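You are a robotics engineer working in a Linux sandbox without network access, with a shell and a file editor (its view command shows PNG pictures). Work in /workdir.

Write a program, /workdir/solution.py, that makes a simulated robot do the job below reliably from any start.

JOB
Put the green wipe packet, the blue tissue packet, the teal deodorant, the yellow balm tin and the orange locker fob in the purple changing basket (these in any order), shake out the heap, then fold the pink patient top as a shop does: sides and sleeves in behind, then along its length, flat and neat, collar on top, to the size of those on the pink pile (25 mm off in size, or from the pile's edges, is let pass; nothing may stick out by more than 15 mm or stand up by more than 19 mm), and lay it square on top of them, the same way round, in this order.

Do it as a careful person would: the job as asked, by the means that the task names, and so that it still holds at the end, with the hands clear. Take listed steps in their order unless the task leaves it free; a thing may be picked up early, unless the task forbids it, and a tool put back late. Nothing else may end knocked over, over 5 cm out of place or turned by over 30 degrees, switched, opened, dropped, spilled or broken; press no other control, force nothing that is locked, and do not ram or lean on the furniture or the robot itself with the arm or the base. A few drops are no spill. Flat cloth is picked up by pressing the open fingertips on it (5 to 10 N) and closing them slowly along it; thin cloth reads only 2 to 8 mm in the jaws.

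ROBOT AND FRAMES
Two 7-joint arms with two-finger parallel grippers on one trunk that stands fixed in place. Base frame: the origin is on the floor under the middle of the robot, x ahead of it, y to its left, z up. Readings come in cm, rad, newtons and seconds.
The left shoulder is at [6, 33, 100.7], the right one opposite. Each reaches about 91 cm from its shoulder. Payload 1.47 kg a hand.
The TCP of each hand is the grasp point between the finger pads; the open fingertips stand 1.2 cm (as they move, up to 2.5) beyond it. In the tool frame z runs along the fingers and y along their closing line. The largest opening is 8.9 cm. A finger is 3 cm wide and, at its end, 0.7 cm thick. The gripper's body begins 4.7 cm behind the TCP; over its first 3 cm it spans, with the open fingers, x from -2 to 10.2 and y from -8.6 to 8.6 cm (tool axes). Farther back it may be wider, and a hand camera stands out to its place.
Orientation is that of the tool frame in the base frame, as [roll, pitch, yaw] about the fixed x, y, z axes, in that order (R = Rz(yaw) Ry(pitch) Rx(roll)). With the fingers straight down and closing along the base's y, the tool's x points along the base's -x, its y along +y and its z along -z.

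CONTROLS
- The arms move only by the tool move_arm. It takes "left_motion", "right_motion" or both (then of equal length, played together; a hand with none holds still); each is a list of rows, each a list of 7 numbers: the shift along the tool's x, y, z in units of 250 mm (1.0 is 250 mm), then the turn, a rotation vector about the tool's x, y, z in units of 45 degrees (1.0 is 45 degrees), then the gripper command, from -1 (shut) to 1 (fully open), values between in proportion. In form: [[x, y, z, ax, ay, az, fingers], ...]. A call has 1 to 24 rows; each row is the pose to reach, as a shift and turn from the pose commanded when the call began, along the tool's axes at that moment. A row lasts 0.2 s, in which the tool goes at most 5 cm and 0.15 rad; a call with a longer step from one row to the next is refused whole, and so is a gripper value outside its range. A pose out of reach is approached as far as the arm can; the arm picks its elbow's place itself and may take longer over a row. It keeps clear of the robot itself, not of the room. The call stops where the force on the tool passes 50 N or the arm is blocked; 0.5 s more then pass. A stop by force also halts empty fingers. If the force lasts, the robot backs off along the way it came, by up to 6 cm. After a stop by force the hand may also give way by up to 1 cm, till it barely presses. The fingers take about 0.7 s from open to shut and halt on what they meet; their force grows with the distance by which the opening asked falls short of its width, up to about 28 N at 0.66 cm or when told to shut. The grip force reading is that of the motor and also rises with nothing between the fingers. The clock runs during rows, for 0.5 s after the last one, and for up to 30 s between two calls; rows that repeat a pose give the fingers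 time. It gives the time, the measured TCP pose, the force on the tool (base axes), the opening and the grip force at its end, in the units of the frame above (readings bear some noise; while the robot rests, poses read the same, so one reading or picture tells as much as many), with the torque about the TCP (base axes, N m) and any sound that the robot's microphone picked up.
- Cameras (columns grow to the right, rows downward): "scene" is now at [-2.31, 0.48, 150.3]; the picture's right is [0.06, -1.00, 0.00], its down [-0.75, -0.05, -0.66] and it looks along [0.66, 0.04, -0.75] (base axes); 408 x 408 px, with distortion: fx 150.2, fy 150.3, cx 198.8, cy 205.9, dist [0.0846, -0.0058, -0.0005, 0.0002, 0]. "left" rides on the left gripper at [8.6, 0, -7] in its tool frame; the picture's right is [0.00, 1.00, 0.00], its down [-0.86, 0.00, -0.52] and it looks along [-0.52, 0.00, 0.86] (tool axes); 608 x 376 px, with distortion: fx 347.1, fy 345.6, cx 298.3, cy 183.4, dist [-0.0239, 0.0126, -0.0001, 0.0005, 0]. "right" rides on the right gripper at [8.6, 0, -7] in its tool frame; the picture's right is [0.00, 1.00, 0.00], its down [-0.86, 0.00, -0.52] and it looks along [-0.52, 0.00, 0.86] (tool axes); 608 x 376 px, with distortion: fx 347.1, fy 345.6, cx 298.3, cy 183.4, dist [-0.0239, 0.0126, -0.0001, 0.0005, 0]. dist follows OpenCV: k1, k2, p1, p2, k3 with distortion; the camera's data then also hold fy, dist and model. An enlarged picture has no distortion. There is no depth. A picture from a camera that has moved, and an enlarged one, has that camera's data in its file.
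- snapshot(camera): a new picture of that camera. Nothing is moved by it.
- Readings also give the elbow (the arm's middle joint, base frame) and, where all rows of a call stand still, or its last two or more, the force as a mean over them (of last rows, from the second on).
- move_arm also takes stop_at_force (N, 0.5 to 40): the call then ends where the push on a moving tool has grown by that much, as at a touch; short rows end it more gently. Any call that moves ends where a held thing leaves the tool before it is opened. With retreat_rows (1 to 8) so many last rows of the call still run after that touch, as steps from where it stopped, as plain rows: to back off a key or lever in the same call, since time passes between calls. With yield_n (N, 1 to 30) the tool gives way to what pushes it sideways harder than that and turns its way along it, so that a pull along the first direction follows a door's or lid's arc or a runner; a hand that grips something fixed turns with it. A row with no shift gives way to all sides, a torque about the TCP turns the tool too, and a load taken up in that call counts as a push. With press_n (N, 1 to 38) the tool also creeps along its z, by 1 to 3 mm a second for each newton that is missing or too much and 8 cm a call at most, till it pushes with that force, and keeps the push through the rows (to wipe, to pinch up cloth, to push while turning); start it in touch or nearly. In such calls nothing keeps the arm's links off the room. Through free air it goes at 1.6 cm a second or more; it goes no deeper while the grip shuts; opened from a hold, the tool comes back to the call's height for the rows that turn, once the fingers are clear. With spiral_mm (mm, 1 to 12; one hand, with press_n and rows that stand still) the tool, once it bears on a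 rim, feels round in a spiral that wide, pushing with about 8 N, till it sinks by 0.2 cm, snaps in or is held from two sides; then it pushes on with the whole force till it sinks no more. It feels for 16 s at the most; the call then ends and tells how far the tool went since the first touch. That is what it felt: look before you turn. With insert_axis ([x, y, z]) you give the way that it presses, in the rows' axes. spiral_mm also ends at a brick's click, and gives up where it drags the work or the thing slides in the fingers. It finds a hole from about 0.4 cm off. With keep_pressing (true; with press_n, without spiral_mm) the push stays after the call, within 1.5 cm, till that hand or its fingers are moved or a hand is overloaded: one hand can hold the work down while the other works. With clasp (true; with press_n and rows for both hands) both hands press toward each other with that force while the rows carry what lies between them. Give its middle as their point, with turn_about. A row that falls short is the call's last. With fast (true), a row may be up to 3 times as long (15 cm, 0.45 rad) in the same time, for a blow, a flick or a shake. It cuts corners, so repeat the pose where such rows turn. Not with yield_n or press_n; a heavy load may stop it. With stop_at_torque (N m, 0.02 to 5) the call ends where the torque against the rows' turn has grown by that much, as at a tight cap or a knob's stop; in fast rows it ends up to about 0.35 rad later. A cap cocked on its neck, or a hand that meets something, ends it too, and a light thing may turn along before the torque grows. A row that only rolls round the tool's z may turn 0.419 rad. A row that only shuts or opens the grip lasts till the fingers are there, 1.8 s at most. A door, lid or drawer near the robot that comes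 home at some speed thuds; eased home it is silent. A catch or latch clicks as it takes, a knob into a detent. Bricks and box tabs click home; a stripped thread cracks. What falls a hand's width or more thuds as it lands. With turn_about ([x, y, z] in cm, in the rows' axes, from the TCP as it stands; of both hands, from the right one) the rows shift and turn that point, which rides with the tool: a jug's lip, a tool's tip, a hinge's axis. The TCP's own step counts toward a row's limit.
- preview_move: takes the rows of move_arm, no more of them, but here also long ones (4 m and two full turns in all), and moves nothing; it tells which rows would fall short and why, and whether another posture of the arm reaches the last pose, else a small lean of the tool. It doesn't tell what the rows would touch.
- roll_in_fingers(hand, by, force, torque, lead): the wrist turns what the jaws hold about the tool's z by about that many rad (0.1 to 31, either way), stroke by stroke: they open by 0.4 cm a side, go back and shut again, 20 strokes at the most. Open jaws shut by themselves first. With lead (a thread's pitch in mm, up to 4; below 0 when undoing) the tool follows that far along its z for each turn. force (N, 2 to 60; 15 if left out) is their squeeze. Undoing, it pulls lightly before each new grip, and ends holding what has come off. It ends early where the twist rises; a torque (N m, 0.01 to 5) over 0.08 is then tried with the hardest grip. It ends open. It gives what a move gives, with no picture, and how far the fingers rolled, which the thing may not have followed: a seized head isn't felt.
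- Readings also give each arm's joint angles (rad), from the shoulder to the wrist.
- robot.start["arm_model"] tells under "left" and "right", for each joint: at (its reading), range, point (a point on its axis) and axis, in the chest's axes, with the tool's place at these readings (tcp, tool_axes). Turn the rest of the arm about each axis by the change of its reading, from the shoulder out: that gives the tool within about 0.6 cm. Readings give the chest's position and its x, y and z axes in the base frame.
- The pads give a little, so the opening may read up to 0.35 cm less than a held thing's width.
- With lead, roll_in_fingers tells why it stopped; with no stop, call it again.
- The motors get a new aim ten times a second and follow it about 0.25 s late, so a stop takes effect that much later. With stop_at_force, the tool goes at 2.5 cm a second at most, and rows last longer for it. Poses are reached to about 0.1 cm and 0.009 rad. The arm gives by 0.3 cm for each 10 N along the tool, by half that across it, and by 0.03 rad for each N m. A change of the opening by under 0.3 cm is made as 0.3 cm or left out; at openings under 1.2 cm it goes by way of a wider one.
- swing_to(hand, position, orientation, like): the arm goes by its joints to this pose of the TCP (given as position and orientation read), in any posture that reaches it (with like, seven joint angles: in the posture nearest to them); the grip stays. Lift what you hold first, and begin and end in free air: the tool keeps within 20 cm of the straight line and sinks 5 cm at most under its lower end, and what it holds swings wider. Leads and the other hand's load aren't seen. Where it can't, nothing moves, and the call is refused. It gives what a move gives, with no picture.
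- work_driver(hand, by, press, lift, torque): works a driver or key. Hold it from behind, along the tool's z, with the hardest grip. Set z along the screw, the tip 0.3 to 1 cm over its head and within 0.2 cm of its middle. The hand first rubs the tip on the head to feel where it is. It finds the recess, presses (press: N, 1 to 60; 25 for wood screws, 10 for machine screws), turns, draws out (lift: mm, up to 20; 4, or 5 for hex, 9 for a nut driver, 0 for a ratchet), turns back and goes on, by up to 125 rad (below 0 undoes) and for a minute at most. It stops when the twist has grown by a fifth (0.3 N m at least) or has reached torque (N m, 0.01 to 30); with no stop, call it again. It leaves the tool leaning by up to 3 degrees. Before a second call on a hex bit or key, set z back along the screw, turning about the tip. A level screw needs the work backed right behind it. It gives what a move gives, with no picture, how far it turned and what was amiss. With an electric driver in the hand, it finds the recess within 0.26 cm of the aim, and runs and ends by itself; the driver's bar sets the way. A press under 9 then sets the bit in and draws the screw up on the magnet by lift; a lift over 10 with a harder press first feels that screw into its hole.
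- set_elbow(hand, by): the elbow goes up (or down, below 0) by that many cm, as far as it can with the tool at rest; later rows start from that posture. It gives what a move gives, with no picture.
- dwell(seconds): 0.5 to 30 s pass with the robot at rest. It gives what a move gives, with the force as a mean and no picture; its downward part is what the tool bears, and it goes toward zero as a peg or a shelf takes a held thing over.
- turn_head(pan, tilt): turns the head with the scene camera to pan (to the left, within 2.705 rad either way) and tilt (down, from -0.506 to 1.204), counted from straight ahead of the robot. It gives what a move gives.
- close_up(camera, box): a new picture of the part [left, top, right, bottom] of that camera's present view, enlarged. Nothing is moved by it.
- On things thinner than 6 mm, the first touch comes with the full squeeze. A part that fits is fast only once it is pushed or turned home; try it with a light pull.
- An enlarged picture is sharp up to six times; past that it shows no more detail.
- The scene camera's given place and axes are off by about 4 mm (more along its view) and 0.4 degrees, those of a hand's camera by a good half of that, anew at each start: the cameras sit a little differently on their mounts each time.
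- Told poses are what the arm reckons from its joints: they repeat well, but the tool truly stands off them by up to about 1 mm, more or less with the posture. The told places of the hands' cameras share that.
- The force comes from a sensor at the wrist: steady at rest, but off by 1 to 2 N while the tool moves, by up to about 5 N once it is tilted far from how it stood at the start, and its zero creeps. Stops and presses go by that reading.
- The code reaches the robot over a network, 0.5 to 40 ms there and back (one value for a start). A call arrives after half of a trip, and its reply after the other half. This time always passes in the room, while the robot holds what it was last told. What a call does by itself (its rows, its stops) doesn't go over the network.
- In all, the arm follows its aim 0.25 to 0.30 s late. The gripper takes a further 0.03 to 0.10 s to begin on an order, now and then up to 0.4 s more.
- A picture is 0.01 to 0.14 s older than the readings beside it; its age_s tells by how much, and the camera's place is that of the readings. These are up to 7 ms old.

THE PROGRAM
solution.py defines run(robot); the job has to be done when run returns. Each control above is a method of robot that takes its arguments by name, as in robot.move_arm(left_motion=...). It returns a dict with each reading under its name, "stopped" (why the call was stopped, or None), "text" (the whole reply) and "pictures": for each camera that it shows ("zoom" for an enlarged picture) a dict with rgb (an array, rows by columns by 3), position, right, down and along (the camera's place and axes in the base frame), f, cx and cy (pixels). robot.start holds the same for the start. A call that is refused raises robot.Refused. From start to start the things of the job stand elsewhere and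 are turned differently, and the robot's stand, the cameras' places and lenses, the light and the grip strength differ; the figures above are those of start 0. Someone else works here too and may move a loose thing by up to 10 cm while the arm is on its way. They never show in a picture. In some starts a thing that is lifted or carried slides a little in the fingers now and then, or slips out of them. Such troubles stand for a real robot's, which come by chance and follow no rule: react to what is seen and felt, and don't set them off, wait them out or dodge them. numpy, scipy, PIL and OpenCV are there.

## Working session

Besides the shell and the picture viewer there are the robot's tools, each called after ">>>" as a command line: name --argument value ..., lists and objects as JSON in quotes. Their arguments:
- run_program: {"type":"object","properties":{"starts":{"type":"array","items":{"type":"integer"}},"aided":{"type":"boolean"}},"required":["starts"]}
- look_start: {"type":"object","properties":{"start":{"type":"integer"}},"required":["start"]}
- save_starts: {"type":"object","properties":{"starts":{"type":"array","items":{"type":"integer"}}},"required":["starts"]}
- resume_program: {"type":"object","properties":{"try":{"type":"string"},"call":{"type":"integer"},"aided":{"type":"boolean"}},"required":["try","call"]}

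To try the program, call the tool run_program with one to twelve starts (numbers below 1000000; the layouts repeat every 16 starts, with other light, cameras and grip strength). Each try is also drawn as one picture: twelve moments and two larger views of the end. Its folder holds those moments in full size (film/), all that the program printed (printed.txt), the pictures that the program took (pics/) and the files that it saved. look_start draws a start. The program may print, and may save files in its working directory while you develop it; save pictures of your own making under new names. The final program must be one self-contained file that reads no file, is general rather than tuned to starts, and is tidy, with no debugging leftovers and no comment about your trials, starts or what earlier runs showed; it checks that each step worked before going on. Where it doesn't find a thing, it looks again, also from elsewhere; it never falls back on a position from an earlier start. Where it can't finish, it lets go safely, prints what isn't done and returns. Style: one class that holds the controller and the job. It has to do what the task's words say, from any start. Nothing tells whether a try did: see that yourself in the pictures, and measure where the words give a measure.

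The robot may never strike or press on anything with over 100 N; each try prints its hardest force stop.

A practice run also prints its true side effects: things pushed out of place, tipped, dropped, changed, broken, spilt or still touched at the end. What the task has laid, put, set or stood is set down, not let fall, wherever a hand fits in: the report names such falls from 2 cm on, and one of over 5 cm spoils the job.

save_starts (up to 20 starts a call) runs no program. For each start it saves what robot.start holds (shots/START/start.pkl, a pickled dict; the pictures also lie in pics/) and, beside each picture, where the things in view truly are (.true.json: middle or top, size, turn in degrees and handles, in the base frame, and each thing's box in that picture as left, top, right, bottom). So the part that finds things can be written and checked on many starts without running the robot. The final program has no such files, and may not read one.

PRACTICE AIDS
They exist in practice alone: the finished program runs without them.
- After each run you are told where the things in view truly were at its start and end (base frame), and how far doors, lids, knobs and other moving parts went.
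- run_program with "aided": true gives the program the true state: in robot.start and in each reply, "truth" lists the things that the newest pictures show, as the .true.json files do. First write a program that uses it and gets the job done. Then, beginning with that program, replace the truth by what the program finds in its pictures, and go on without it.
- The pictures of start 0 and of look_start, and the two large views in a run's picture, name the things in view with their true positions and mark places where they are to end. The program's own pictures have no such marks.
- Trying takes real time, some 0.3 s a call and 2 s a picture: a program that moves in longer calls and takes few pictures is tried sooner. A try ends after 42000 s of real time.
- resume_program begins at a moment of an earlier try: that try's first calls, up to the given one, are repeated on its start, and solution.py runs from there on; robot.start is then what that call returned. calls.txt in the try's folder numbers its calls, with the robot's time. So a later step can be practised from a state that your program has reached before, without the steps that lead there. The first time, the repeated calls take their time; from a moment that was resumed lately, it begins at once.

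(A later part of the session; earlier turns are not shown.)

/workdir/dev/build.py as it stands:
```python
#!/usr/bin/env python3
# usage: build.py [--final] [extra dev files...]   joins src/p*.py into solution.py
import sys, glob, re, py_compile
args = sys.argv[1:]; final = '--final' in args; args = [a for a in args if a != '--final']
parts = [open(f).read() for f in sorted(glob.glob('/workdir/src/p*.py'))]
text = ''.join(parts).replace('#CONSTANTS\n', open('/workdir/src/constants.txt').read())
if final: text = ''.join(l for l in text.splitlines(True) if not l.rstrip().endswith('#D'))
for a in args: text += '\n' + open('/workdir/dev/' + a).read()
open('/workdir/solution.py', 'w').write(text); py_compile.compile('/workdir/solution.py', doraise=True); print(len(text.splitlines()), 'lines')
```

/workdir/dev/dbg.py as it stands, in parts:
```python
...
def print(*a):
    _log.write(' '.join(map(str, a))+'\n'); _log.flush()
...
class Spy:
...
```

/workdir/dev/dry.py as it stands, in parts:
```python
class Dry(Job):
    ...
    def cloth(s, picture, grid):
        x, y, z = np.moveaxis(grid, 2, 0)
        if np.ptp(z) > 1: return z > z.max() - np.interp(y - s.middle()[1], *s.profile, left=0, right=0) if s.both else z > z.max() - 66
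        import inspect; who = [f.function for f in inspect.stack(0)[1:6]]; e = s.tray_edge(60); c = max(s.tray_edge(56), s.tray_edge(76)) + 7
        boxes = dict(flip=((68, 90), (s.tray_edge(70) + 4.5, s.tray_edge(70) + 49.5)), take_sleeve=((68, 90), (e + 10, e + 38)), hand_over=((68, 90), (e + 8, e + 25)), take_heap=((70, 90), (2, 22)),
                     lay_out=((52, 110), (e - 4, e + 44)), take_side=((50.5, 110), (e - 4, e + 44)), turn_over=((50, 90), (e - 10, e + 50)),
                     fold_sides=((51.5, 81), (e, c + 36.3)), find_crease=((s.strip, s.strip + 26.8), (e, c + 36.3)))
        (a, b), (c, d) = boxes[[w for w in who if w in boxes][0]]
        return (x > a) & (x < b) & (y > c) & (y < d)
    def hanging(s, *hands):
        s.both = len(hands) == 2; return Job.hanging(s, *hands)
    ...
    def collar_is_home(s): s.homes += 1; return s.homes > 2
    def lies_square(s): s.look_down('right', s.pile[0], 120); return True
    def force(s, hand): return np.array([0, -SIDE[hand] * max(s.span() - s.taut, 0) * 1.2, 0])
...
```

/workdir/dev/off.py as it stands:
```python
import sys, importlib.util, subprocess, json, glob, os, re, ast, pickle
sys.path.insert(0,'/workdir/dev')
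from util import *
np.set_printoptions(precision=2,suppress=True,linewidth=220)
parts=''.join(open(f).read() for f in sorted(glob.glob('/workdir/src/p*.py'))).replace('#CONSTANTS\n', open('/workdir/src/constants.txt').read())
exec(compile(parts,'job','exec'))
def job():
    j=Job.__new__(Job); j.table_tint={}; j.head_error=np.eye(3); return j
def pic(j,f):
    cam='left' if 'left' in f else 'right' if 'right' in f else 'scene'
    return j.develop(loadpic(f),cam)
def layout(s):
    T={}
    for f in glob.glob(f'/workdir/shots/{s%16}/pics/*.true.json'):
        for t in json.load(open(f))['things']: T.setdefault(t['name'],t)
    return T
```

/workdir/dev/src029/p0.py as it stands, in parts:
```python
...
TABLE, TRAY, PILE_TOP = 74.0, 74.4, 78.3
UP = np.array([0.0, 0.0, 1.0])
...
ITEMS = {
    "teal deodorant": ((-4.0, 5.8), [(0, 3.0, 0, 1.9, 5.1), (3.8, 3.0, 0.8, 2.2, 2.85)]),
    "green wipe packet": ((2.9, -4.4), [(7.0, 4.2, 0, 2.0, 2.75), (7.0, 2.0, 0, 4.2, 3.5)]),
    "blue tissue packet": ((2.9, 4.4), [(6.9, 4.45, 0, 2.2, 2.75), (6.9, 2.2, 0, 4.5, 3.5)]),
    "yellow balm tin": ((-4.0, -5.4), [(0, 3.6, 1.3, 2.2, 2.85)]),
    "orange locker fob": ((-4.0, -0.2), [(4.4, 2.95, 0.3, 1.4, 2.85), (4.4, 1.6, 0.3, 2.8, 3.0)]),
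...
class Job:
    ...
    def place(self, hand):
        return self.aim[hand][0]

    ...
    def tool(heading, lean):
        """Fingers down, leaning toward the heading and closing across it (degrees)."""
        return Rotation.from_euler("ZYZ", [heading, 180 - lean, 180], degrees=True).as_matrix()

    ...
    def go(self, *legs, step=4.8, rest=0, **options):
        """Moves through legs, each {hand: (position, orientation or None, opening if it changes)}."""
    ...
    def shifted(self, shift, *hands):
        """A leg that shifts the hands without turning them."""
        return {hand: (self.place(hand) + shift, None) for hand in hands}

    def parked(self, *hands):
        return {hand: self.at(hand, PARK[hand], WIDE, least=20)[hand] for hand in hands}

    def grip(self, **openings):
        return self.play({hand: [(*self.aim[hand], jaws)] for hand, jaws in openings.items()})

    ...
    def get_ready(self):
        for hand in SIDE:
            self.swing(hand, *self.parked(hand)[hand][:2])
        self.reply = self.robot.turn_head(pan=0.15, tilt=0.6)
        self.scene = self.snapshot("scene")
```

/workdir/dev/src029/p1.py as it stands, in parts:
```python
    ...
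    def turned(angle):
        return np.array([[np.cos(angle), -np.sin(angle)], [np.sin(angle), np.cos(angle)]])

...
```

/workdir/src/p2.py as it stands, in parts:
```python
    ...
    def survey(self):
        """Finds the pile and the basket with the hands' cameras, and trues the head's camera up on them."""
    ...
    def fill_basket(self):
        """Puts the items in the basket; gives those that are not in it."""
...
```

```bash
cd /workdir/dev; sed -i "s/def lies_square(s): s.look_down('right', s.pile\[0\], 120); return True/def lies_square(s): s.look_down('right', s.pile[0], 120); s.go(s.shifted((0, -12, 0), 'right')); return True/; s/(s.strip, s.strip + 26.8)/(s.strip, s.strip + 25.8)/" dry.py; (timeout 560 python3 fake.py 0 1 2 3 4 5 6 7 > /tmp/f1.txt 2>&1 &  timeout 560 python3 fake.py 8 9 10 11 12 13 14 15 > /tmp/f2.txt 2>&1; wait); cat /tmp/f1.txt /tmp/f2.txt | grep -v "^fast" | cut -c1-200; cat /tmp/f1.txt /tmp/f2.txt | grep "^fast" | sort | uniq -c
```

```text
0 (74.3, -31.5, -2) True
Traceback (most recent call last):
  File "/workdir/dev/fake.py", line 43, in <module>
    P(n,pile,face); r=Fake(); j=Dry(r); j.snapshot=lambda c:None; j.pile=(np.array(pile[:2]),np.radians(pile[2])); j.basket=(np.array([65,j.tray_edge(65)+66]),0); j.face=face; j.script(mirror); P('tim
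                                                                                                                                                                                ~~~~~~~~^^^^^^^^
  File "<string>", line 41, in script
  File "job", line 1027, in fold_top
  File "job", line 841, in take_side
  File "job", line 259, in shows
  File "job", line 253, in sample
  File "job", line 208, in project
TypeError: 'NoneType' object is not subscriptable
8 (72.1, -31, 0) True
Traceback (most recent call last):
  File "/workdir/dev/fake.py", line 43, in <module>
    P(n,pile,face); r=Fake(); j=Dry(r); j.snapshot=lambda c:None; j.pile=(np.array(pile[:2]),np.radians(pile[2])); j.basket=(np.array([65,j.tray_edge(65)+66]),0); j.face=face; j.script(mirror); P('tim
                                                                                                                                                                                ~~~~~~~~^^^^^^^^
  File "<string>", line 41, in script
  File "job", line 1027, in fold_top
  File "job", line 841, in take_side
  File "job", line 259, in shows
  File "job", line 253, in sample
  File "job", line 208, in project
TypeError: 'NoneType' object is not subscriptable
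      2 fast ['lay_out', 'lay_out'] 13
```

```bash
cd /workdir/dev; sed -i "s/^    def hanging(s, \*hands):/    def shows(s, picture, grid, colour): return np.arange(grid[..., 0].size).reshape(grid.shape[:2]) % 9 > 0\n    def hanging(s, *hands):/" dry.py; (timeout 560 python3 fake.py 0 1 2 3 4 5 6 7 > /tmp/f1.txt 2>&1 &  timeout 560 python3 fake.py 8 9 10 11 12 13 14 15 > /tmp/f2.txt 2>&1; wait); cat /tmp/f1.txt /tmp/f2.txt | grep -v "^fast" | cut -c1-200; cat /tmp/f1.txt /tmp/f2.txt | grep "^fast" | sort | uniq -c; cat /tmp/sed.sh; grep -n "slip\|left the tool\|leaves\|let go\|lost" /workdir/runs/029_start516/log.txt | sed 's/TRUTH.*}//' | cut -c1-400 | head
```

```text
0 (74.3, -31.5, -2) True
time 244
1 (72.3, -19, 9) False
  short ['pinch', 'pinch_folds'] right 0.4 [71.5  -3.29 88.5 ] [ 0.42  1.2   0.04  0.4  -0.03  1.53 -1.14]
time 328
2 (70, -24.8, 2) True
time 300
3 (71.3, -23.3, -3) False
time 326
4 (72.2, -25.5, 6) True
time 245
5 (75.2, -28.5, -4) False
time 328
6 (71.8, -30, 6) True
time 301
7 (74.5, -29.6, -3) False
time 327
8 (72.1, -31, 0) True
time 245
9 (72, -30.5, -3) False
time 328
10 (74.2, -21.6, 1) True
time 300
11 (75.1, -23.7, 11) False
time 327
12 (73.8, -28.8, -10) True
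time 245
13 (74.4, -29.4, 6) False
time 328
14 (74.6, -18.5, 9) True
time 301
15 (73, -23.7, 4) False
time 327
     48 fast ['lay_on_pile', 'fold_top'] 7
     16 fast ['lay_out', 'lay_out'] 13
sed 's/ TRUTH {[^}]*}//; s/ STATE.*//' "$@"
29:#22 42s move_arm  t 32.6 late -1.2 | l [59.7 30.5 87.5] F [-0.3 -0.5  0.2] o 2.48 j [-0.3  0.3  0.4  2.1 -0.1  0.7  0.1] stopped in row 4 (left hand): the held thing left the tool; the commanded pose is now the measured one
52:#39 68s move_arm  t 51.8 late -1.3 | l [59.7 29.9 87.5] F [0.3 0.  0. ] o 2.48 j [-0.4  0.3  0.5  2.1 -0.2  0.7  0.2] stopped in row 5 (left hand): the held thing left the tool; the commanded pose is now the measured one
93:#70 124s move_arm  t 92.2 late 0.4 | l [69.9 49.4 85.1] F [ 0.   0.6 -0.2] o 3.64 j [-0.7  0.8  0.6  1.5 -0.4  0.9 -0.1] stopped in row 6 (left hand): the held thing left the tool; the commanded pose is now the measured one
```

```bash
cd /workdir; cat > dev/x5.py <<'E'
def run(robot):
    rng = np.random.default_rng(int(robot.start['pictures']['scene']['rgb'].sum()) % 100000)
    robot = Spy(robot); j = Job(robot); victim = [list(ITEMS)[rng.integers(5)]]; base = j.set_down
    def set_down(name, width, height):
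        if name not in victim: return base(name, width, height)
        victim.clear(); local = np.array(ITEMS[name][0]) * rng.uniform(0.5, 1.0) + rng.normal(0, 0.7, 2)
        slot = j.basket[0] + j.turned(j.basket[1]) @ local
        j.go(j.shifted(8 * UP, 'left'), {'left': ((*slot, TRAY + height + 8), j.tool(np.degrees(j.basket[1]) + rng.normal(0, 12), 8))})
        print('== TEST RELEASE', name, local); j.grip(left=width + 0.9); j.go({'left': ((*j.place('left')[:2], 89), None)})
        return False
    j.set_down = set_down
    j.get_ready(); j.survey(); print('missing', j.fill_basket()); j.go(j.parked('left'))
E
python3 dev/build.py dbg.py x5.py
```

```text
1119 lines
```

>>> run_program --starts '[516,600,601,602,603,604,605,606,607,608,609,610]' --aided true

```text
start 516: the program ran to its end; ended at 140 s after 105 calls; force stops 0; side effects: cub tissues was dropped, not set down; blue tissue packet was let fall 8 cm into its place; picture: runs/030_start516/film.png
truly, at the start (base frame, cm): green wipe packet middle [60.1, 36.7, 75.4], turned -9.0 degrees; cubicle basket top [66.9, 54.1, 74.4], turned -93.0 degrees; blue tissue packet middle [58.9, 29.3, 75.5], turned -9.0 degrees; teal deodorant middle [57.8, 22.4, 77.5], turned -99.0 degrees; yellow balm tin middle [56.8, 16.1, 75.5], turned -99.0 degrees; orange locker fob middle [55.9, 9.8, 75.2], turned -99.0 degrees; pink patient top middle [81.8, 14.8, 78.4], its own corners (two of the hem, then the upper outer ends) [[91.2, 15.6, 74.4], [80.8, 12.9, 74.2], [89.9, 27.3, 75.2], [88.7, 8.8, 74.1]], the middle of its top edge [70.9, 17.9, 74.5], 12% lying open; toiletries tray middle [58.0, 23.4, 74.4], turned -99.0 degrees; purple changing basket middle [66.9, 54.1, 76.5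], turned -93.0 degrees
truly, at the end (base frame, cm): green wipe packet middle [69.6, 49.3, 75.4], turned -3.0 degrees; cubicle basket top [66.9, 54.1, 74.4], turned -93.0 degrees; blue tissue packet middle [69.0, 57.2, 75.5], turned 20.0 degrees; teal deodorant middle [62.7, 59.8, 77.5], turned -104.0 degrees; yellow balm tin middle [62.7, 48.7, 75.5], turned -104.0 degrees; orange locker fob middle [62.8, 53.9, 75.2], turned -93.0 degrees; pink patient top middle [81.8, 14.8, 78.4], its own corners (two of the hem, then the upper outer ends) [[91.2, 15.6, 74.4], [80.8, 12.9, 74.2], [89.9, 27.3, 75.2], [88.7, 8.8, 74.1]], the middle of its top edge [70.9, 17.9, 74.5], 12% lying open; purple changing basket middle [66.9, 54.1, 76.5], turned -93.0 degrees

start 600: the program ran to its end; ended at 126 s after 103 calls; force stops 0; side effects: cub fob was dropped, not set down; orange locker fob was let fall 8 cm into its place; picture: runs/030_start600/film.png
truly, at the start (base frame, cm): green wipe packet middle [57.2, 31.8, 75.4], turned -2.0 degrees; cubicle basket top [59.0, 48.3, 74.4], turned -91.0 degrees; blue tissue packet middle [56.9, 24.3, 75.5], turned -2.0 degrees; teal deodorant middle [56.6, 17.3, 77.5], turned -92.0 degrees; yellow balm tin middle [56.3, 10.9, 75.5], turned -92.0 degrees; orange locker fob middle [56.1, 4.5, 75.2], turned -92.0 degrees; pink patient top middle [80.2, 14.3, 78.4], its own corners (two of the hem, then the upper outer ends) [[70.8, 13.4, 74.4], [81.2, 16.1, 74.2], [72.1, 1.7, 75.2], [73.3, 20.2, 74.1]], the middle of its top edge [91.1, 11.1, 74.5], 12% lying open; purple changing basket middle [59.0, 48.3, 76.5], turned -91.0 degrees; toiletries tray middle [56.7, 18.3, 74.4], turned -92.0 degrees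; folded pink top middle [72.1, -30.8, 77.3], turned -90.0 degrees; folded pink top middle [72.7, -31.4, 75.4], turned -92.0 degrees; linen tray middle [72.9, -31.2, 74.4], turned -91.0 degrees
truly, at the end (base frame, cm): green wipe packet middle [61.9, 43.7, 75.4], turned -1.0 degrees; cubicle basket top [59.0, 48.3, 74.4], turned -91.0 degrees; blue tissue packet middle [62.0, 52.6, 75.5], turned -1.0 degrees; teal deodorant middle [54.5, 54.1, 77.5], turned -93.0 degrees; yellow balm tin middle [54.9, 42.9, 75.5], turned -93.0 degrees; orange locker fob middle [55.1, 48.0, 75.2], turned -95.0 degrees; pink patient top middle [80.2, 14.3, 78.4], its own corners (two of the hem, then the upper outer ends) [[70.8, 13.4, 74.4], [81.2, 16.1, 74.2], [72.1, 1.7, 75.2], [73.3, 20.2, 74.1]], the middle of its top edge [91.1, 11.1, 74.5], 12% lying open; purple changing basket middle [59.0, 48.3, 76.5], turned -91.0 degrees

start 601: the program ran to its end; ended at 129 s after 101 calls; force stops 0; side effects: cub balm was dropped, not set down; yellow balm tin was let fall 8 cm into its place; picture: runs/030_start601/film.png
truly, at the start (base frame, cm): green wipe packet middle [56.3, 33.7, 75.4], turned -4.0 degrees; cubicle basket top [64.9, 53.2, 74.4], turned -61.0 degrees; blue tissue packet middle [55.9, 26.2, 75.5], turned -4.0 degrees; teal deodorant middle [55.4, 19.2, 77.5], turned -94.0 degrees; yellow balm tin middle [55.0, 12.8, 75.5], turned -94.0 degrees; orange locker fob middle [54.6, 6.4, 75.2], turned -94.0 degrees; pink patient top middle [80.2, 14.3, 78.4], its own corners (two of the hem, then the upper outer ends) [[70.8, 13.4, 74.4], [81.2, 16.1, 74.2], [72.1, 1.7, 75.2], [73.3, 20.2, 74.1]], the middle of its top edge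 [91.1, 11.1, 74.5], 12% lying open; toiletries tray middle [55.5, 20.2, 74.4], turned -94.0 degrees; folded pink top middle [72.4, -30.4, 77.3], turned -92.0 degrees
truly, at the end (base frame, cm): green wipe packet middle [69.6, 50.6, 75.4], turned 32.0 degrees; cubicle basket top [64.9, 53.2, 74.4], turned -61.0 degrees; blue tissue packet middle [65.1, 58.4, 75.5], turned 30.0 degrees; teal deodorant middle [58.2, 56.2, 77.5], turned -64.0 degrees; yellow balm tin middle [64.0, 46.6, 75.5], turned -46.0 degrees; orange locker fob middle [61.5, 51.3, 75.2], turned -61.0 degrees; pink patient top middle [80.2, 14.3, 78.4], its own corners (two of the hem, then the upper outer ends) [[70.8, 13.4, 74.4], [81.2, 16.1, 74.2], [72.1, 1.7, 75.2], [73.3, 20.2, 74.1]], the middle of its top edge [91.1, 11.1, 74.5], 12% lying open; purple changing basket middle [64.9, 53.2, 76.5], turned -61.0 degrees

start 602: the program ran to its end; ended at 562 s after 529 calls; force stops 0; side effects: cubicle tray was pushed out of place; picture: runs/030_start602/film.png
truly, at the start (base frame, cm): green wipe packet middle [58.5, 44.1, 75.4], turned 0.0 degrees; cubicle basket top [68.2, 61.7, 74.4], turned -99.0 degrees; blue tissue packet middle [58.5, 36.6, 75.5], turned 0.0 degrees; teal deodorant middle [58.5, 29.6, 77.5], turned -90.0 degrees; yellow balm tin middle [58.5, 23.2, 75.5], turned -90.0 degrees; orange locker fob middle [58.5, 16.8, 75.2], turned -90.0 degrees; pink patient top middle [80.2, 24.3, 78.4], its own corners (two of the hem, then the upper outer ends) [[70.8, 23.4, 74.4], [81.2, 26.1, 74.2], [72.1, 11.7, 75.2], [73.3, 30.2, 74.1]], the middle of its top edge [91.1, 21.1, 74.5], 12% lying open; toiletries tray middle [58.5, 30.6, 74.4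], turned -90.0 degrees; purple changing basket middle [68.2, 61.7, 76.5], turned -99.0 degrees
truly, at the end (base frame, cm): green wipe packet middle [70.3, 55.7, 81.5], turned -13.0 degrees; cubicle basket top [68.3, 61.7, 74.4], turned -99.0 degrees; blue tissue packet middle [67.3, 47.3, 79.7], turned -6.0 degrees; teal deodorant middle [64.7, 68.0, 77.5], turned -99.0 degrees; yellow balm tin middle [65.5, 34.5, 77.4], turned -97.0 degrees; orange locker fob middle [64.7, 28.2, 75.9], turned -97.0 degrees; pink patient top middle [80.2, 24.2, 78.4], its own corners (two of the hem, then the upper outer ends) [[70.8, 23.4, 74.4], [81.2, 26.1, 74.2], [72.1, 11.7, 75.2], [73.3, 30.2, 74.1]], the middle of its top edge [91.1, 21.1, 74.5], 12% lying open; purple changing basket middle [68.3, 61.7, 76.5], turned -99.0 degrees; toiletries tray middle [66.5, 42.0, 77.6], turned -97.0 degrees

start 603: the program ran to its end; ended at 123 s after 97 calls; force stops 0; side effects: cub balm was dropped, not set down; yellow balm tin was let fall 8 cm into its place; picture: runs/030_start603/film.png
truly, at the start (base frame, cm): green wipe packet middle [54.7, 37.1, 75.4], turned 0.0 degrees; cubicle basket top [60.2, 58.8, 74.4], turned -96.0 degrees; blue tissue packet middle [54.7, 29.6, 75.5], turned 0.0 degrees; teal deodorant middle [54.8, 22.6, 77.5], turned -90.0 degrees; yellow balm tin middle [54.8, 16.2, 75.5], turned -90.0 degrees; orange locker fob middle [54.8, 9.8, 75.2], turned -90.0 degrees; pink patient top middle [80.2, 19.3, 78.4], its own corners (two of the hem, then the upper outer ends) [[70.8, 18.4, 74.4], [81.2, 21.1, 74.2], [72.1, 6.7, 75.2], [73.3, 25.2, 74.1]], the middle of its top edge [91.1, 16.1, 74.5], 12% lying open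; toiletries tray middle [54.8, 23.6, 74.4], turned -90.0 degrees; purple changing basket middle [60.2, 58.8, 76.5], turned -96.0 degrees
truly, at the end (base frame, cm): green wipe packet middle [62.9, 54.1, 75.4], turned -9.0 degrees; cubicle basket top [60.2, 58.8, 74.4], turned -96.0 degrees; blue tissue packet middle [63.6, 62.7, 75.5], turned -5.0 degrees; teal deodorant middle [56.6, 64.7, 77.5], turned -91.0 degrees; yellow balm tin middle [55.8, 53.5, 75.5], turned -102.0 degrees; orange locker fob middle [56.5, 58.7, 75.2], turned -96.0 degrees; pink patient top middle [80.2, 19.3, 78.4], its own corners (two of the hem, then the upper outer ends) [[70.8, 18.4, 74.4], [81.2, 21.1, 74.2], [72.1, 6.7, 75.2], [73.3, 25.2, 74.1]], the middle of its top edge [91.1, 16.1, 74.5], 12% lying open; purple changing basket middle [60.2, 58.8, 76.5], turned -96.0 degrees

start 604: the program ran to its end; ended at 134 s after 103 calls; force stops 0; side effects: cub fob was dropped, not set down; orange locker fob was let fall 8 cm into its place; picture: runs/030_start604/film.png
truly, at the start (base frame, cm): green wipe packet middle [57.3, 32.1, 75.4], turned 0.0 degrees; cubicle basket top [65.9, 52.0, 74.4], turned -114.0 degrees; blue tissue packet middle [57.3, 24.6, 75.5], turned 0.0 degrees; teal deodorant middle [57.2, 17.6, 77.5], turned -90.0 degrees; yellow balm tin middle [57.2, 11.2, 75.5], turned -90.0 degrees; orange locker fob middle [57.2, 4.8, 75.2], turned -90.0 degrees; pink patient top middle [80.2, 14.3, 78.4], its own corners (two of the hem, then the upper outer ends) [[70.8, 13.4, 74.4], [81.2, 16.1, 74.2], [72.1, 1.7, 75.2], [73.3, 20.2, 74.1]], the middle of its top edge [91.1, 11.1, 74.5], 12% lying open; toiletries tray middle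 [57.2, 18.6, 74.4], turned -90.0 degrees; purple changing basket middle [65.9, 52.0, 76.5], turned -114.0 degrees
truly, at the end (base frame, cm): green wipe packet middle [66.9, 47.0, 75.4], turned -23.0 degrees; cubicle basket top [65.9, 52.0, 74.4], turned -114.0 degrees; blue tissue packet middle [70.5, 55.0, 75.5], turned -25.0 degrees; teal deodorant middle [64.2, 59.2, 77.5], turned -114.0 degrees; yellow balm tin middle [60.1, 48.6, 75.5], turned -114.0 degrees; orange locker fob middle [63.3, 52.6, 75.2], turned -129.0 degrees; pink patient top middle [80.2, 14.3, 78.4], its own corners (two of the hem, then the upper outer ends) [[70.8, 13.4, 74.4], [81.2, 16.1, 74.2], [72.1, 1.7, 75.2], [73.3, 20.2, 74.1]], the middle of its top edge [91.1, 11.1, 74.5], 12% lying open; purple changing basket middle [65.9, 52.0, 76.5], turned -114.0 degrees

start 605: the program ran to its end; ended at 135 s after 106 calls; force stops 0; side effects: cub fob was dropped, not set down; orange locker fob was let fall 8 cm into its place; picture: runs/030_start605/film.png
truly, at the start (base frame, cm): green wipe packet middle [58.2, 31.4, 75.4], turned -6.0 degrees; cubicle basket top [62.3, 52.8, 74.4], turned -101.0 degrees; blue tissue packet middle [57.4, 24.0, 75.5], turned -6.0 degrees; teal deodorant middle [56.6, 17.0, 77.5], turned -96.0 degrees; yellow balm tin middle [55.9, 10.6, 75.5], turned -96.0 degrees; orange locker fob middle [55.3, 4.3, 75.2], turned -96.0 degrees; pink patient top middle [80.2, 14.3, 78.4], its own corners (two of the hem, then the upper outer ends) [[70.8, 13.4, 74.4], [81.2, 16.1, 74.2], [72.1, 1.7, 75.2], [73.3, 20.2, 74.1]], the middle of its top edge [91.1, 11.1, 74.5], 12% lying open; toiletries tray middle [56.7, 18.0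, 74.4], turned -96.0 degrees
truly, at the end (base frame, cm): green wipe packet middle [64.3, 48.2, 75.4], turned -10.0 degrees; cubicle basket top [62.3, 52.8, 74.4], turned -101.0 degrees; blue tissue packet middle [66.0, 56.9, 75.5], turned -10.0 degrees; teal deodorant middle [59.0, 59.6, 77.5], turned -108.0 degrees; yellow balm tin middle [57.3, 48.5, 75.5], turned -108.0 degrees; orange locker fob middle [58.4, 53.6, 75.2], turned -100.0 degrees; pink patient top middle [80.2, 14.3, 78.4], its own corners (two of the hem, then the upper outer ends) [[70.8, 13.4, 74.4], [81.2, 16.1, 74.2], [72.1, 1.7, 75.2], [73.3, 20.2, 74.1]], the middle of its top edge [91.1, 11.1, 74.5], 12% lying open; purple changing basket middle [62.3, 52.8, 76.5], turned -101.0 degrees

start 606: the program ran to its end; ended at 128 s after 101 calls; force stops 0; side effects: cub balm was dropped, not set down; yellow balm tin was let fall 8 cm into its place; picture: runs/030_start606/film.png
truly, at the start (base frame, cm): green wipe packet middle [57.9, 41.5, 75.4], turned -3.0 degrees; cubicle basket top [63.6, 62.0, 74.4], turned -95.0 degrees; blue tissue packet middle [57.5, 34.1, 75.5], turned -3.0 degrees; teal deodorant middle [57.1, 27.1, 77.5], turned -93.0 degrees; yellow balm tin middle [56.8, 20.7, 75.5], turned -93.0 degrees; orange locker fob middle [56.4, 14.3, 75.2], turned -93.0 degrees; pink patient top middle [81.8, 19.8, 78.4], its own corners (two of the hem, then the upper outer ends) [[91.2, 20.6, 74.4], [80.8, 17.9, 74.2], [89.9, 32.3, 75.2], [88.7, 13.8, 74.1]], the middle of its top edge [70.9, 22.9, 74.5], 12% lying open; toiletries tray middle [57.2, 28.1, 74.4], turned -93.0 degrees; purple changing basket middle [63.6, 62.0, 76.5], turned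 -95.0 degrees; folded pink top middle [74.4, -18.3, 77.3], turned -81.0 degrees
truly, at the end (base frame, cm): green wipe packet middle [66.1, 57.6, 75.4], turned -5.0 degrees; cubicle basket top [63.6, 62.0, 74.4], turned -95.0 degrees; blue tissue packet middle [66.8, 66.2, 75.5], turned -5.0 degrees; teal deodorant middle [59.6, 68.3, 77.5], turned -99.0 degrees; yellow balm tin middle [59.0, 57.0, 75.5], turned -115.0 degrees; orange locker fob middle [59.5, 62.2, 75.2], turned -95.0 degrees; pink patient top middle [81.8, 19.8, 78.4], its own corners (two of the hem, then the upper outer ends) [[91.2, 20.6, 74.4], [80.8, 17.9, 74.2], [89.9, 32.3, 75.2], [88.7, 13.8, 74.1]], the middle of its top edge [70.9, 22.9, 74.5], 12% lying open; purple changing basket middle [63.6, 62.0, 76.5], turned -95.0 degrees

start 607: the program ran to its end; ended at 169 s after 139 calls; force stops 0; side effects: cub rollon was dropped, not set down; teal deodorant was let fall 7 cm into its place; picture: runs/030_start607/film.png
truly, at the start (base frame, cm): green wipe packet middle [56.2, 37.9, 75.4], turned -1.0 degrees; cubicle basket top [64.9, 58.5, 74.4], turned -81.0 degrees; blue tissue packet middle [56.1, 30.4, 75.5], turned -1.0 degrees; teal deodorant middle [56.0, 23.4, 77.5], turned -91.0 degrees; yellow balm tin middle [55.9, 17.0, 75.5], turned -91.0 degrees; orange locker fob middle [55.8, 10.6, 75.2], turned -91.0 degrees; pink patient top middle [81.8, 14.8, 78.4], its own corners (two of the hem, then the upper outer ends) [[91.2, 15.6, 74.4], [80.8, 12.9, 74.2], [89.9, 27.3, 75.2], [88.7, 8.8, 74.1]], the middle of its top edge [70.9, 17.9, 74.5], 12% lying open; toiletries tray middle [56.0, 24.4, 74.4], turned -91.0 degrees; folded pink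 top middle [72.9, -23.4, 77.3], turned -85.0 degrees; folded pink top middle [73.6, -23.9, 75.4], turned -88.0 degrees; linen tray middle [73.8, -23.7, 74.4], turned -87.0 degrees
truly, at the end (base frame, cm): green wipe packet middle [68.5, 54.5, 75.4], turned 9.0 degrees; cubicle basket top [64.9, 58.5, 74.4], turned -81.0 degrees; blue tissue packet middle [67.3, 63.0, 75.5], turned 9.0 degrees; teal deodorant middle [58.8, 63.1, 77.5], turned -67.0 degrees; yellow balm tin middle [61.9, 52.3, 75.5], turned -83.0 degrees; orange locker fob middle [61.0, 57.4, 75.2], turned -81.0 degrees; pink patient top middle [81.8, 14.8, 78.4], its own corners (two of the hem, then the upper outer ends) [[91.2, 15.6, 74.4], [80.8, 12.9, 74.2], [89.9, 27.3, 75.2], [88.7, 8.8, 74.1]], the middle of its top edge [70.9, 17.9, 74.5], 12% lying open; purple changing basket middle [64.9, 58.5, 76.5], turned -81.0 degrees
truly, parts that move: disinfectant spray trigger turns from 0 (shut) to 22 (open) degrees: -0 at the start, -0 to -0 on the way, -0 at the end

start 608: the program ran to its end; ended at 143 s after 113 calls; force stops 0; side effects: cub fob was dropped, not set down; orange locker fob was let fall 8 cm into its place; picture: runs/030_start608/film.png
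truly, at the start (base frame, cm): green wipe packet middle [56.7, 31.9, 75.4], turned -4.0 degrees; cubicle basket top [66.6, 53.0, 74.4], turned -111.0 degrees; blue tissue packet middle [56.2, 24.5, 75.5], turned -4.0 degrees; teal deodorant middle [55.7, 17.5, 77.5], turned -94.0 degrees; yellow balm tin middle [55.3, 11.1, 75.5], turned -94.0 degrees; orange locker fob middle [54.8, 4.7, 75.2], turned -94.0 degrees; pink patient top middle [80.2, 14.3, 78.4], its own corners (two of the hem, then the upper outer ends) [[70.8, 13.4, 74.4], [81.2, 16.1, 74.2], [72.1, 1.7, 75.2], [73.3, 20.2, 74.1]], the middle of its top edge [91.1, 11.1, 74.5], 12% lying open; toiletries tray middle [55.8, 18.5, 74.4], turned -94.0 degrees
truly, at the end (base frame, cm): green wipe packet middle [67.9, 47.6, 75.4], turned -21.0 degrees; cubicle basket top [66.6, 53.0, 74.4], turned -111.0 degrees; blue tissue packet middle [71.1, 55.8, 75.5], turned -21.0 degrees; teal deodorant middle [64.5, 59.9, 77.5], turned -115.0 degrees; yellow balm tin middle [61.1, 49.2, 75.5], turned -116.0 degrees; orange locker fob middle [63.2, 54.2, 75.2], turned -120.0 degrees; pink patient top middle [80.2, 14.3, 78.4], its own corners (two of the hem, then the upper outer ends) [[70.8, 13.4, 74.4], [81.2, 16.1, 74.2], [72.1, 1.7, 75.2], [73.3, 20.2, 74.1]], the middle of its top edge [91.1, 11.1, 74.5], 12% lying open; purple changing basket middle [66.6, 53.0, 76.5], turned -111.0 degrees

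start 609: the program ran to its end; ended at 143 s after 108 calls; force stops 0; side effects: cub fob was dropped, not set down; orange locker fob was let fall 5 cm into its place; picture: runs/030_start609/film.png
truly, at the start (base frame, cm): green wipe packet middle [55.1, 42.6, 75.4], turned 0.0 degrees; cubicle basket top [64.2, 63.2, 74.4], turned -84.0 degrees; blue tissue packet middle [55.1, 35.1, 75.5], turned 0.0 degrees; teal deodorant middle [55.0, 28.1, 77.5], turned -90.0 degrees; yellow balm tin middle [55.0, 21.7, 75.5], turned -90.0 degrees; orange locker fob middle [54.9, 15.3, 75.2], turned -90.0 degrees; pink patient top middle [81.8, 19.8, 78.4], its own corners (two of the hem, then the upper outer ends) [[91.2, 20.6, 74.4], [80.8, 17.9, 74.2], [89.9, 32.3, 75.2], [88.7, 13.8, 74.1]], the middle of its top edge [70.9, 22.9, 74.5], 12% lying open; toiletries tray middle [55.0, 29.1, 74.4], turned -90.0 degrees; purple changing basket middle [64.2, 63.2, 76.5], turned -84.0 degrees; folded pink top middle [72.1, -18.6, 77.3], turned -81.0 degrees
truly, at the end (base frame, cm): green wipe packet middle [67.7, 59.2, 75.4], turned 6.0 degrees; cubicle basket top [64.2, 63.2, 74.4], turned -84.0 degrees; blue tissue packet middle [66.8, 67.9, 75.5], turned 5.0 degrees; teal deodorant middle [59.2, 68.6, 77.5], turned -85.0 degrees; yellow balm tin middle [60.8, 56.7, 75.5], turned -83.0 degrees; orange locker fob middle [60.4, 62.5, 75.2], turned -84.0 degrees; pink patient top middle [81.8, 19.8, 78.4], its own corners (two of the hem, then the upper outer ends) [[91.2, 20.6, 74.4], [80.8, 17.9, 74.2], [89.9, 32.3, 75.2], [88.7, 13.8, 74.1]], the middle of its top edge [70.9, 22.9, 74.5], 12% lying open; purple changing basket middle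 [64.2, 63.2, 76.5], turned -84.0 degrees

start 610: the program ran to its end; ended at 133 s after 105 calls; force stops 0; side effects: cub fob was dropped, not set down; orange locker fob was let fall 8 cm into its place; picture: runs/030_start610/film.png
truly, at the start (base frame, cm): green wipe packet middle [55.7, 38.7, 75.4], turned 2.0 degrees; cubicle basket top [62.0, 57.6, 74.4], turned -96.0 degrees; blue tissue packet middle [56.0, 31.2, 75.5], turned 2.0 degrees; teal deodorant middle [56.3, 24.2, 77.5], turned -88.0 degrees; yellow balm tin middle [56.6, 17.8, 75.5], turned -88.0 degrees; orange locker fob middle [56.8, 11.4, 75.2], turned -88.0 degrees; pink patient top middle [80.2, 19.3, 78.4], its own corners (two of the hem, then the upper outer ends) [[70.8, 18.4, 74.4], [81.2, 21.1, 74.2], [72.1, 6.7, 75.2], [73.3, 25.2, 74.1]], the middle of its top edge [91.1, 16.1, 74.5], 12% lying open; toiletries tray middle [56.3, 25.2, 74.4], turned -88.0 degrees
truly, at the end (base frame, cm): green wipe packet middle [64.4, 52.7, 75.4], turned -6.0 degrees; cubicle basket top [62.0, 57.6, 74.4], turned -96.0 degrees; blue tissue packet middle [65.3, 61.5, 75.5], turned -6.0 degrees; teal deodorant middle [58.1, 63.7, 77.5], turned -94.0 degrees; yellow balm tin middle [57.4, 52.4, 75.5], turned -89.0 degrees; orange locker fob middle [58.1, 56.8, 75.2], turned -80.0 degrees; pink patient top middle [80.2, 19.3, 78.4], its own corners (two of the hem, then the upper outer ends) [[70.8, 18.4, 74.4], [81.2, 21.1, 74.2], [72.1, 6.7, 75.2], [73.3, 25.2, 74.1]], the middle of its top edge [91.1, 16.1, 74.5], 12% lying open; purple changing basket middle [62.0, 57.6, 76.5], turned -96.0 degrees
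```

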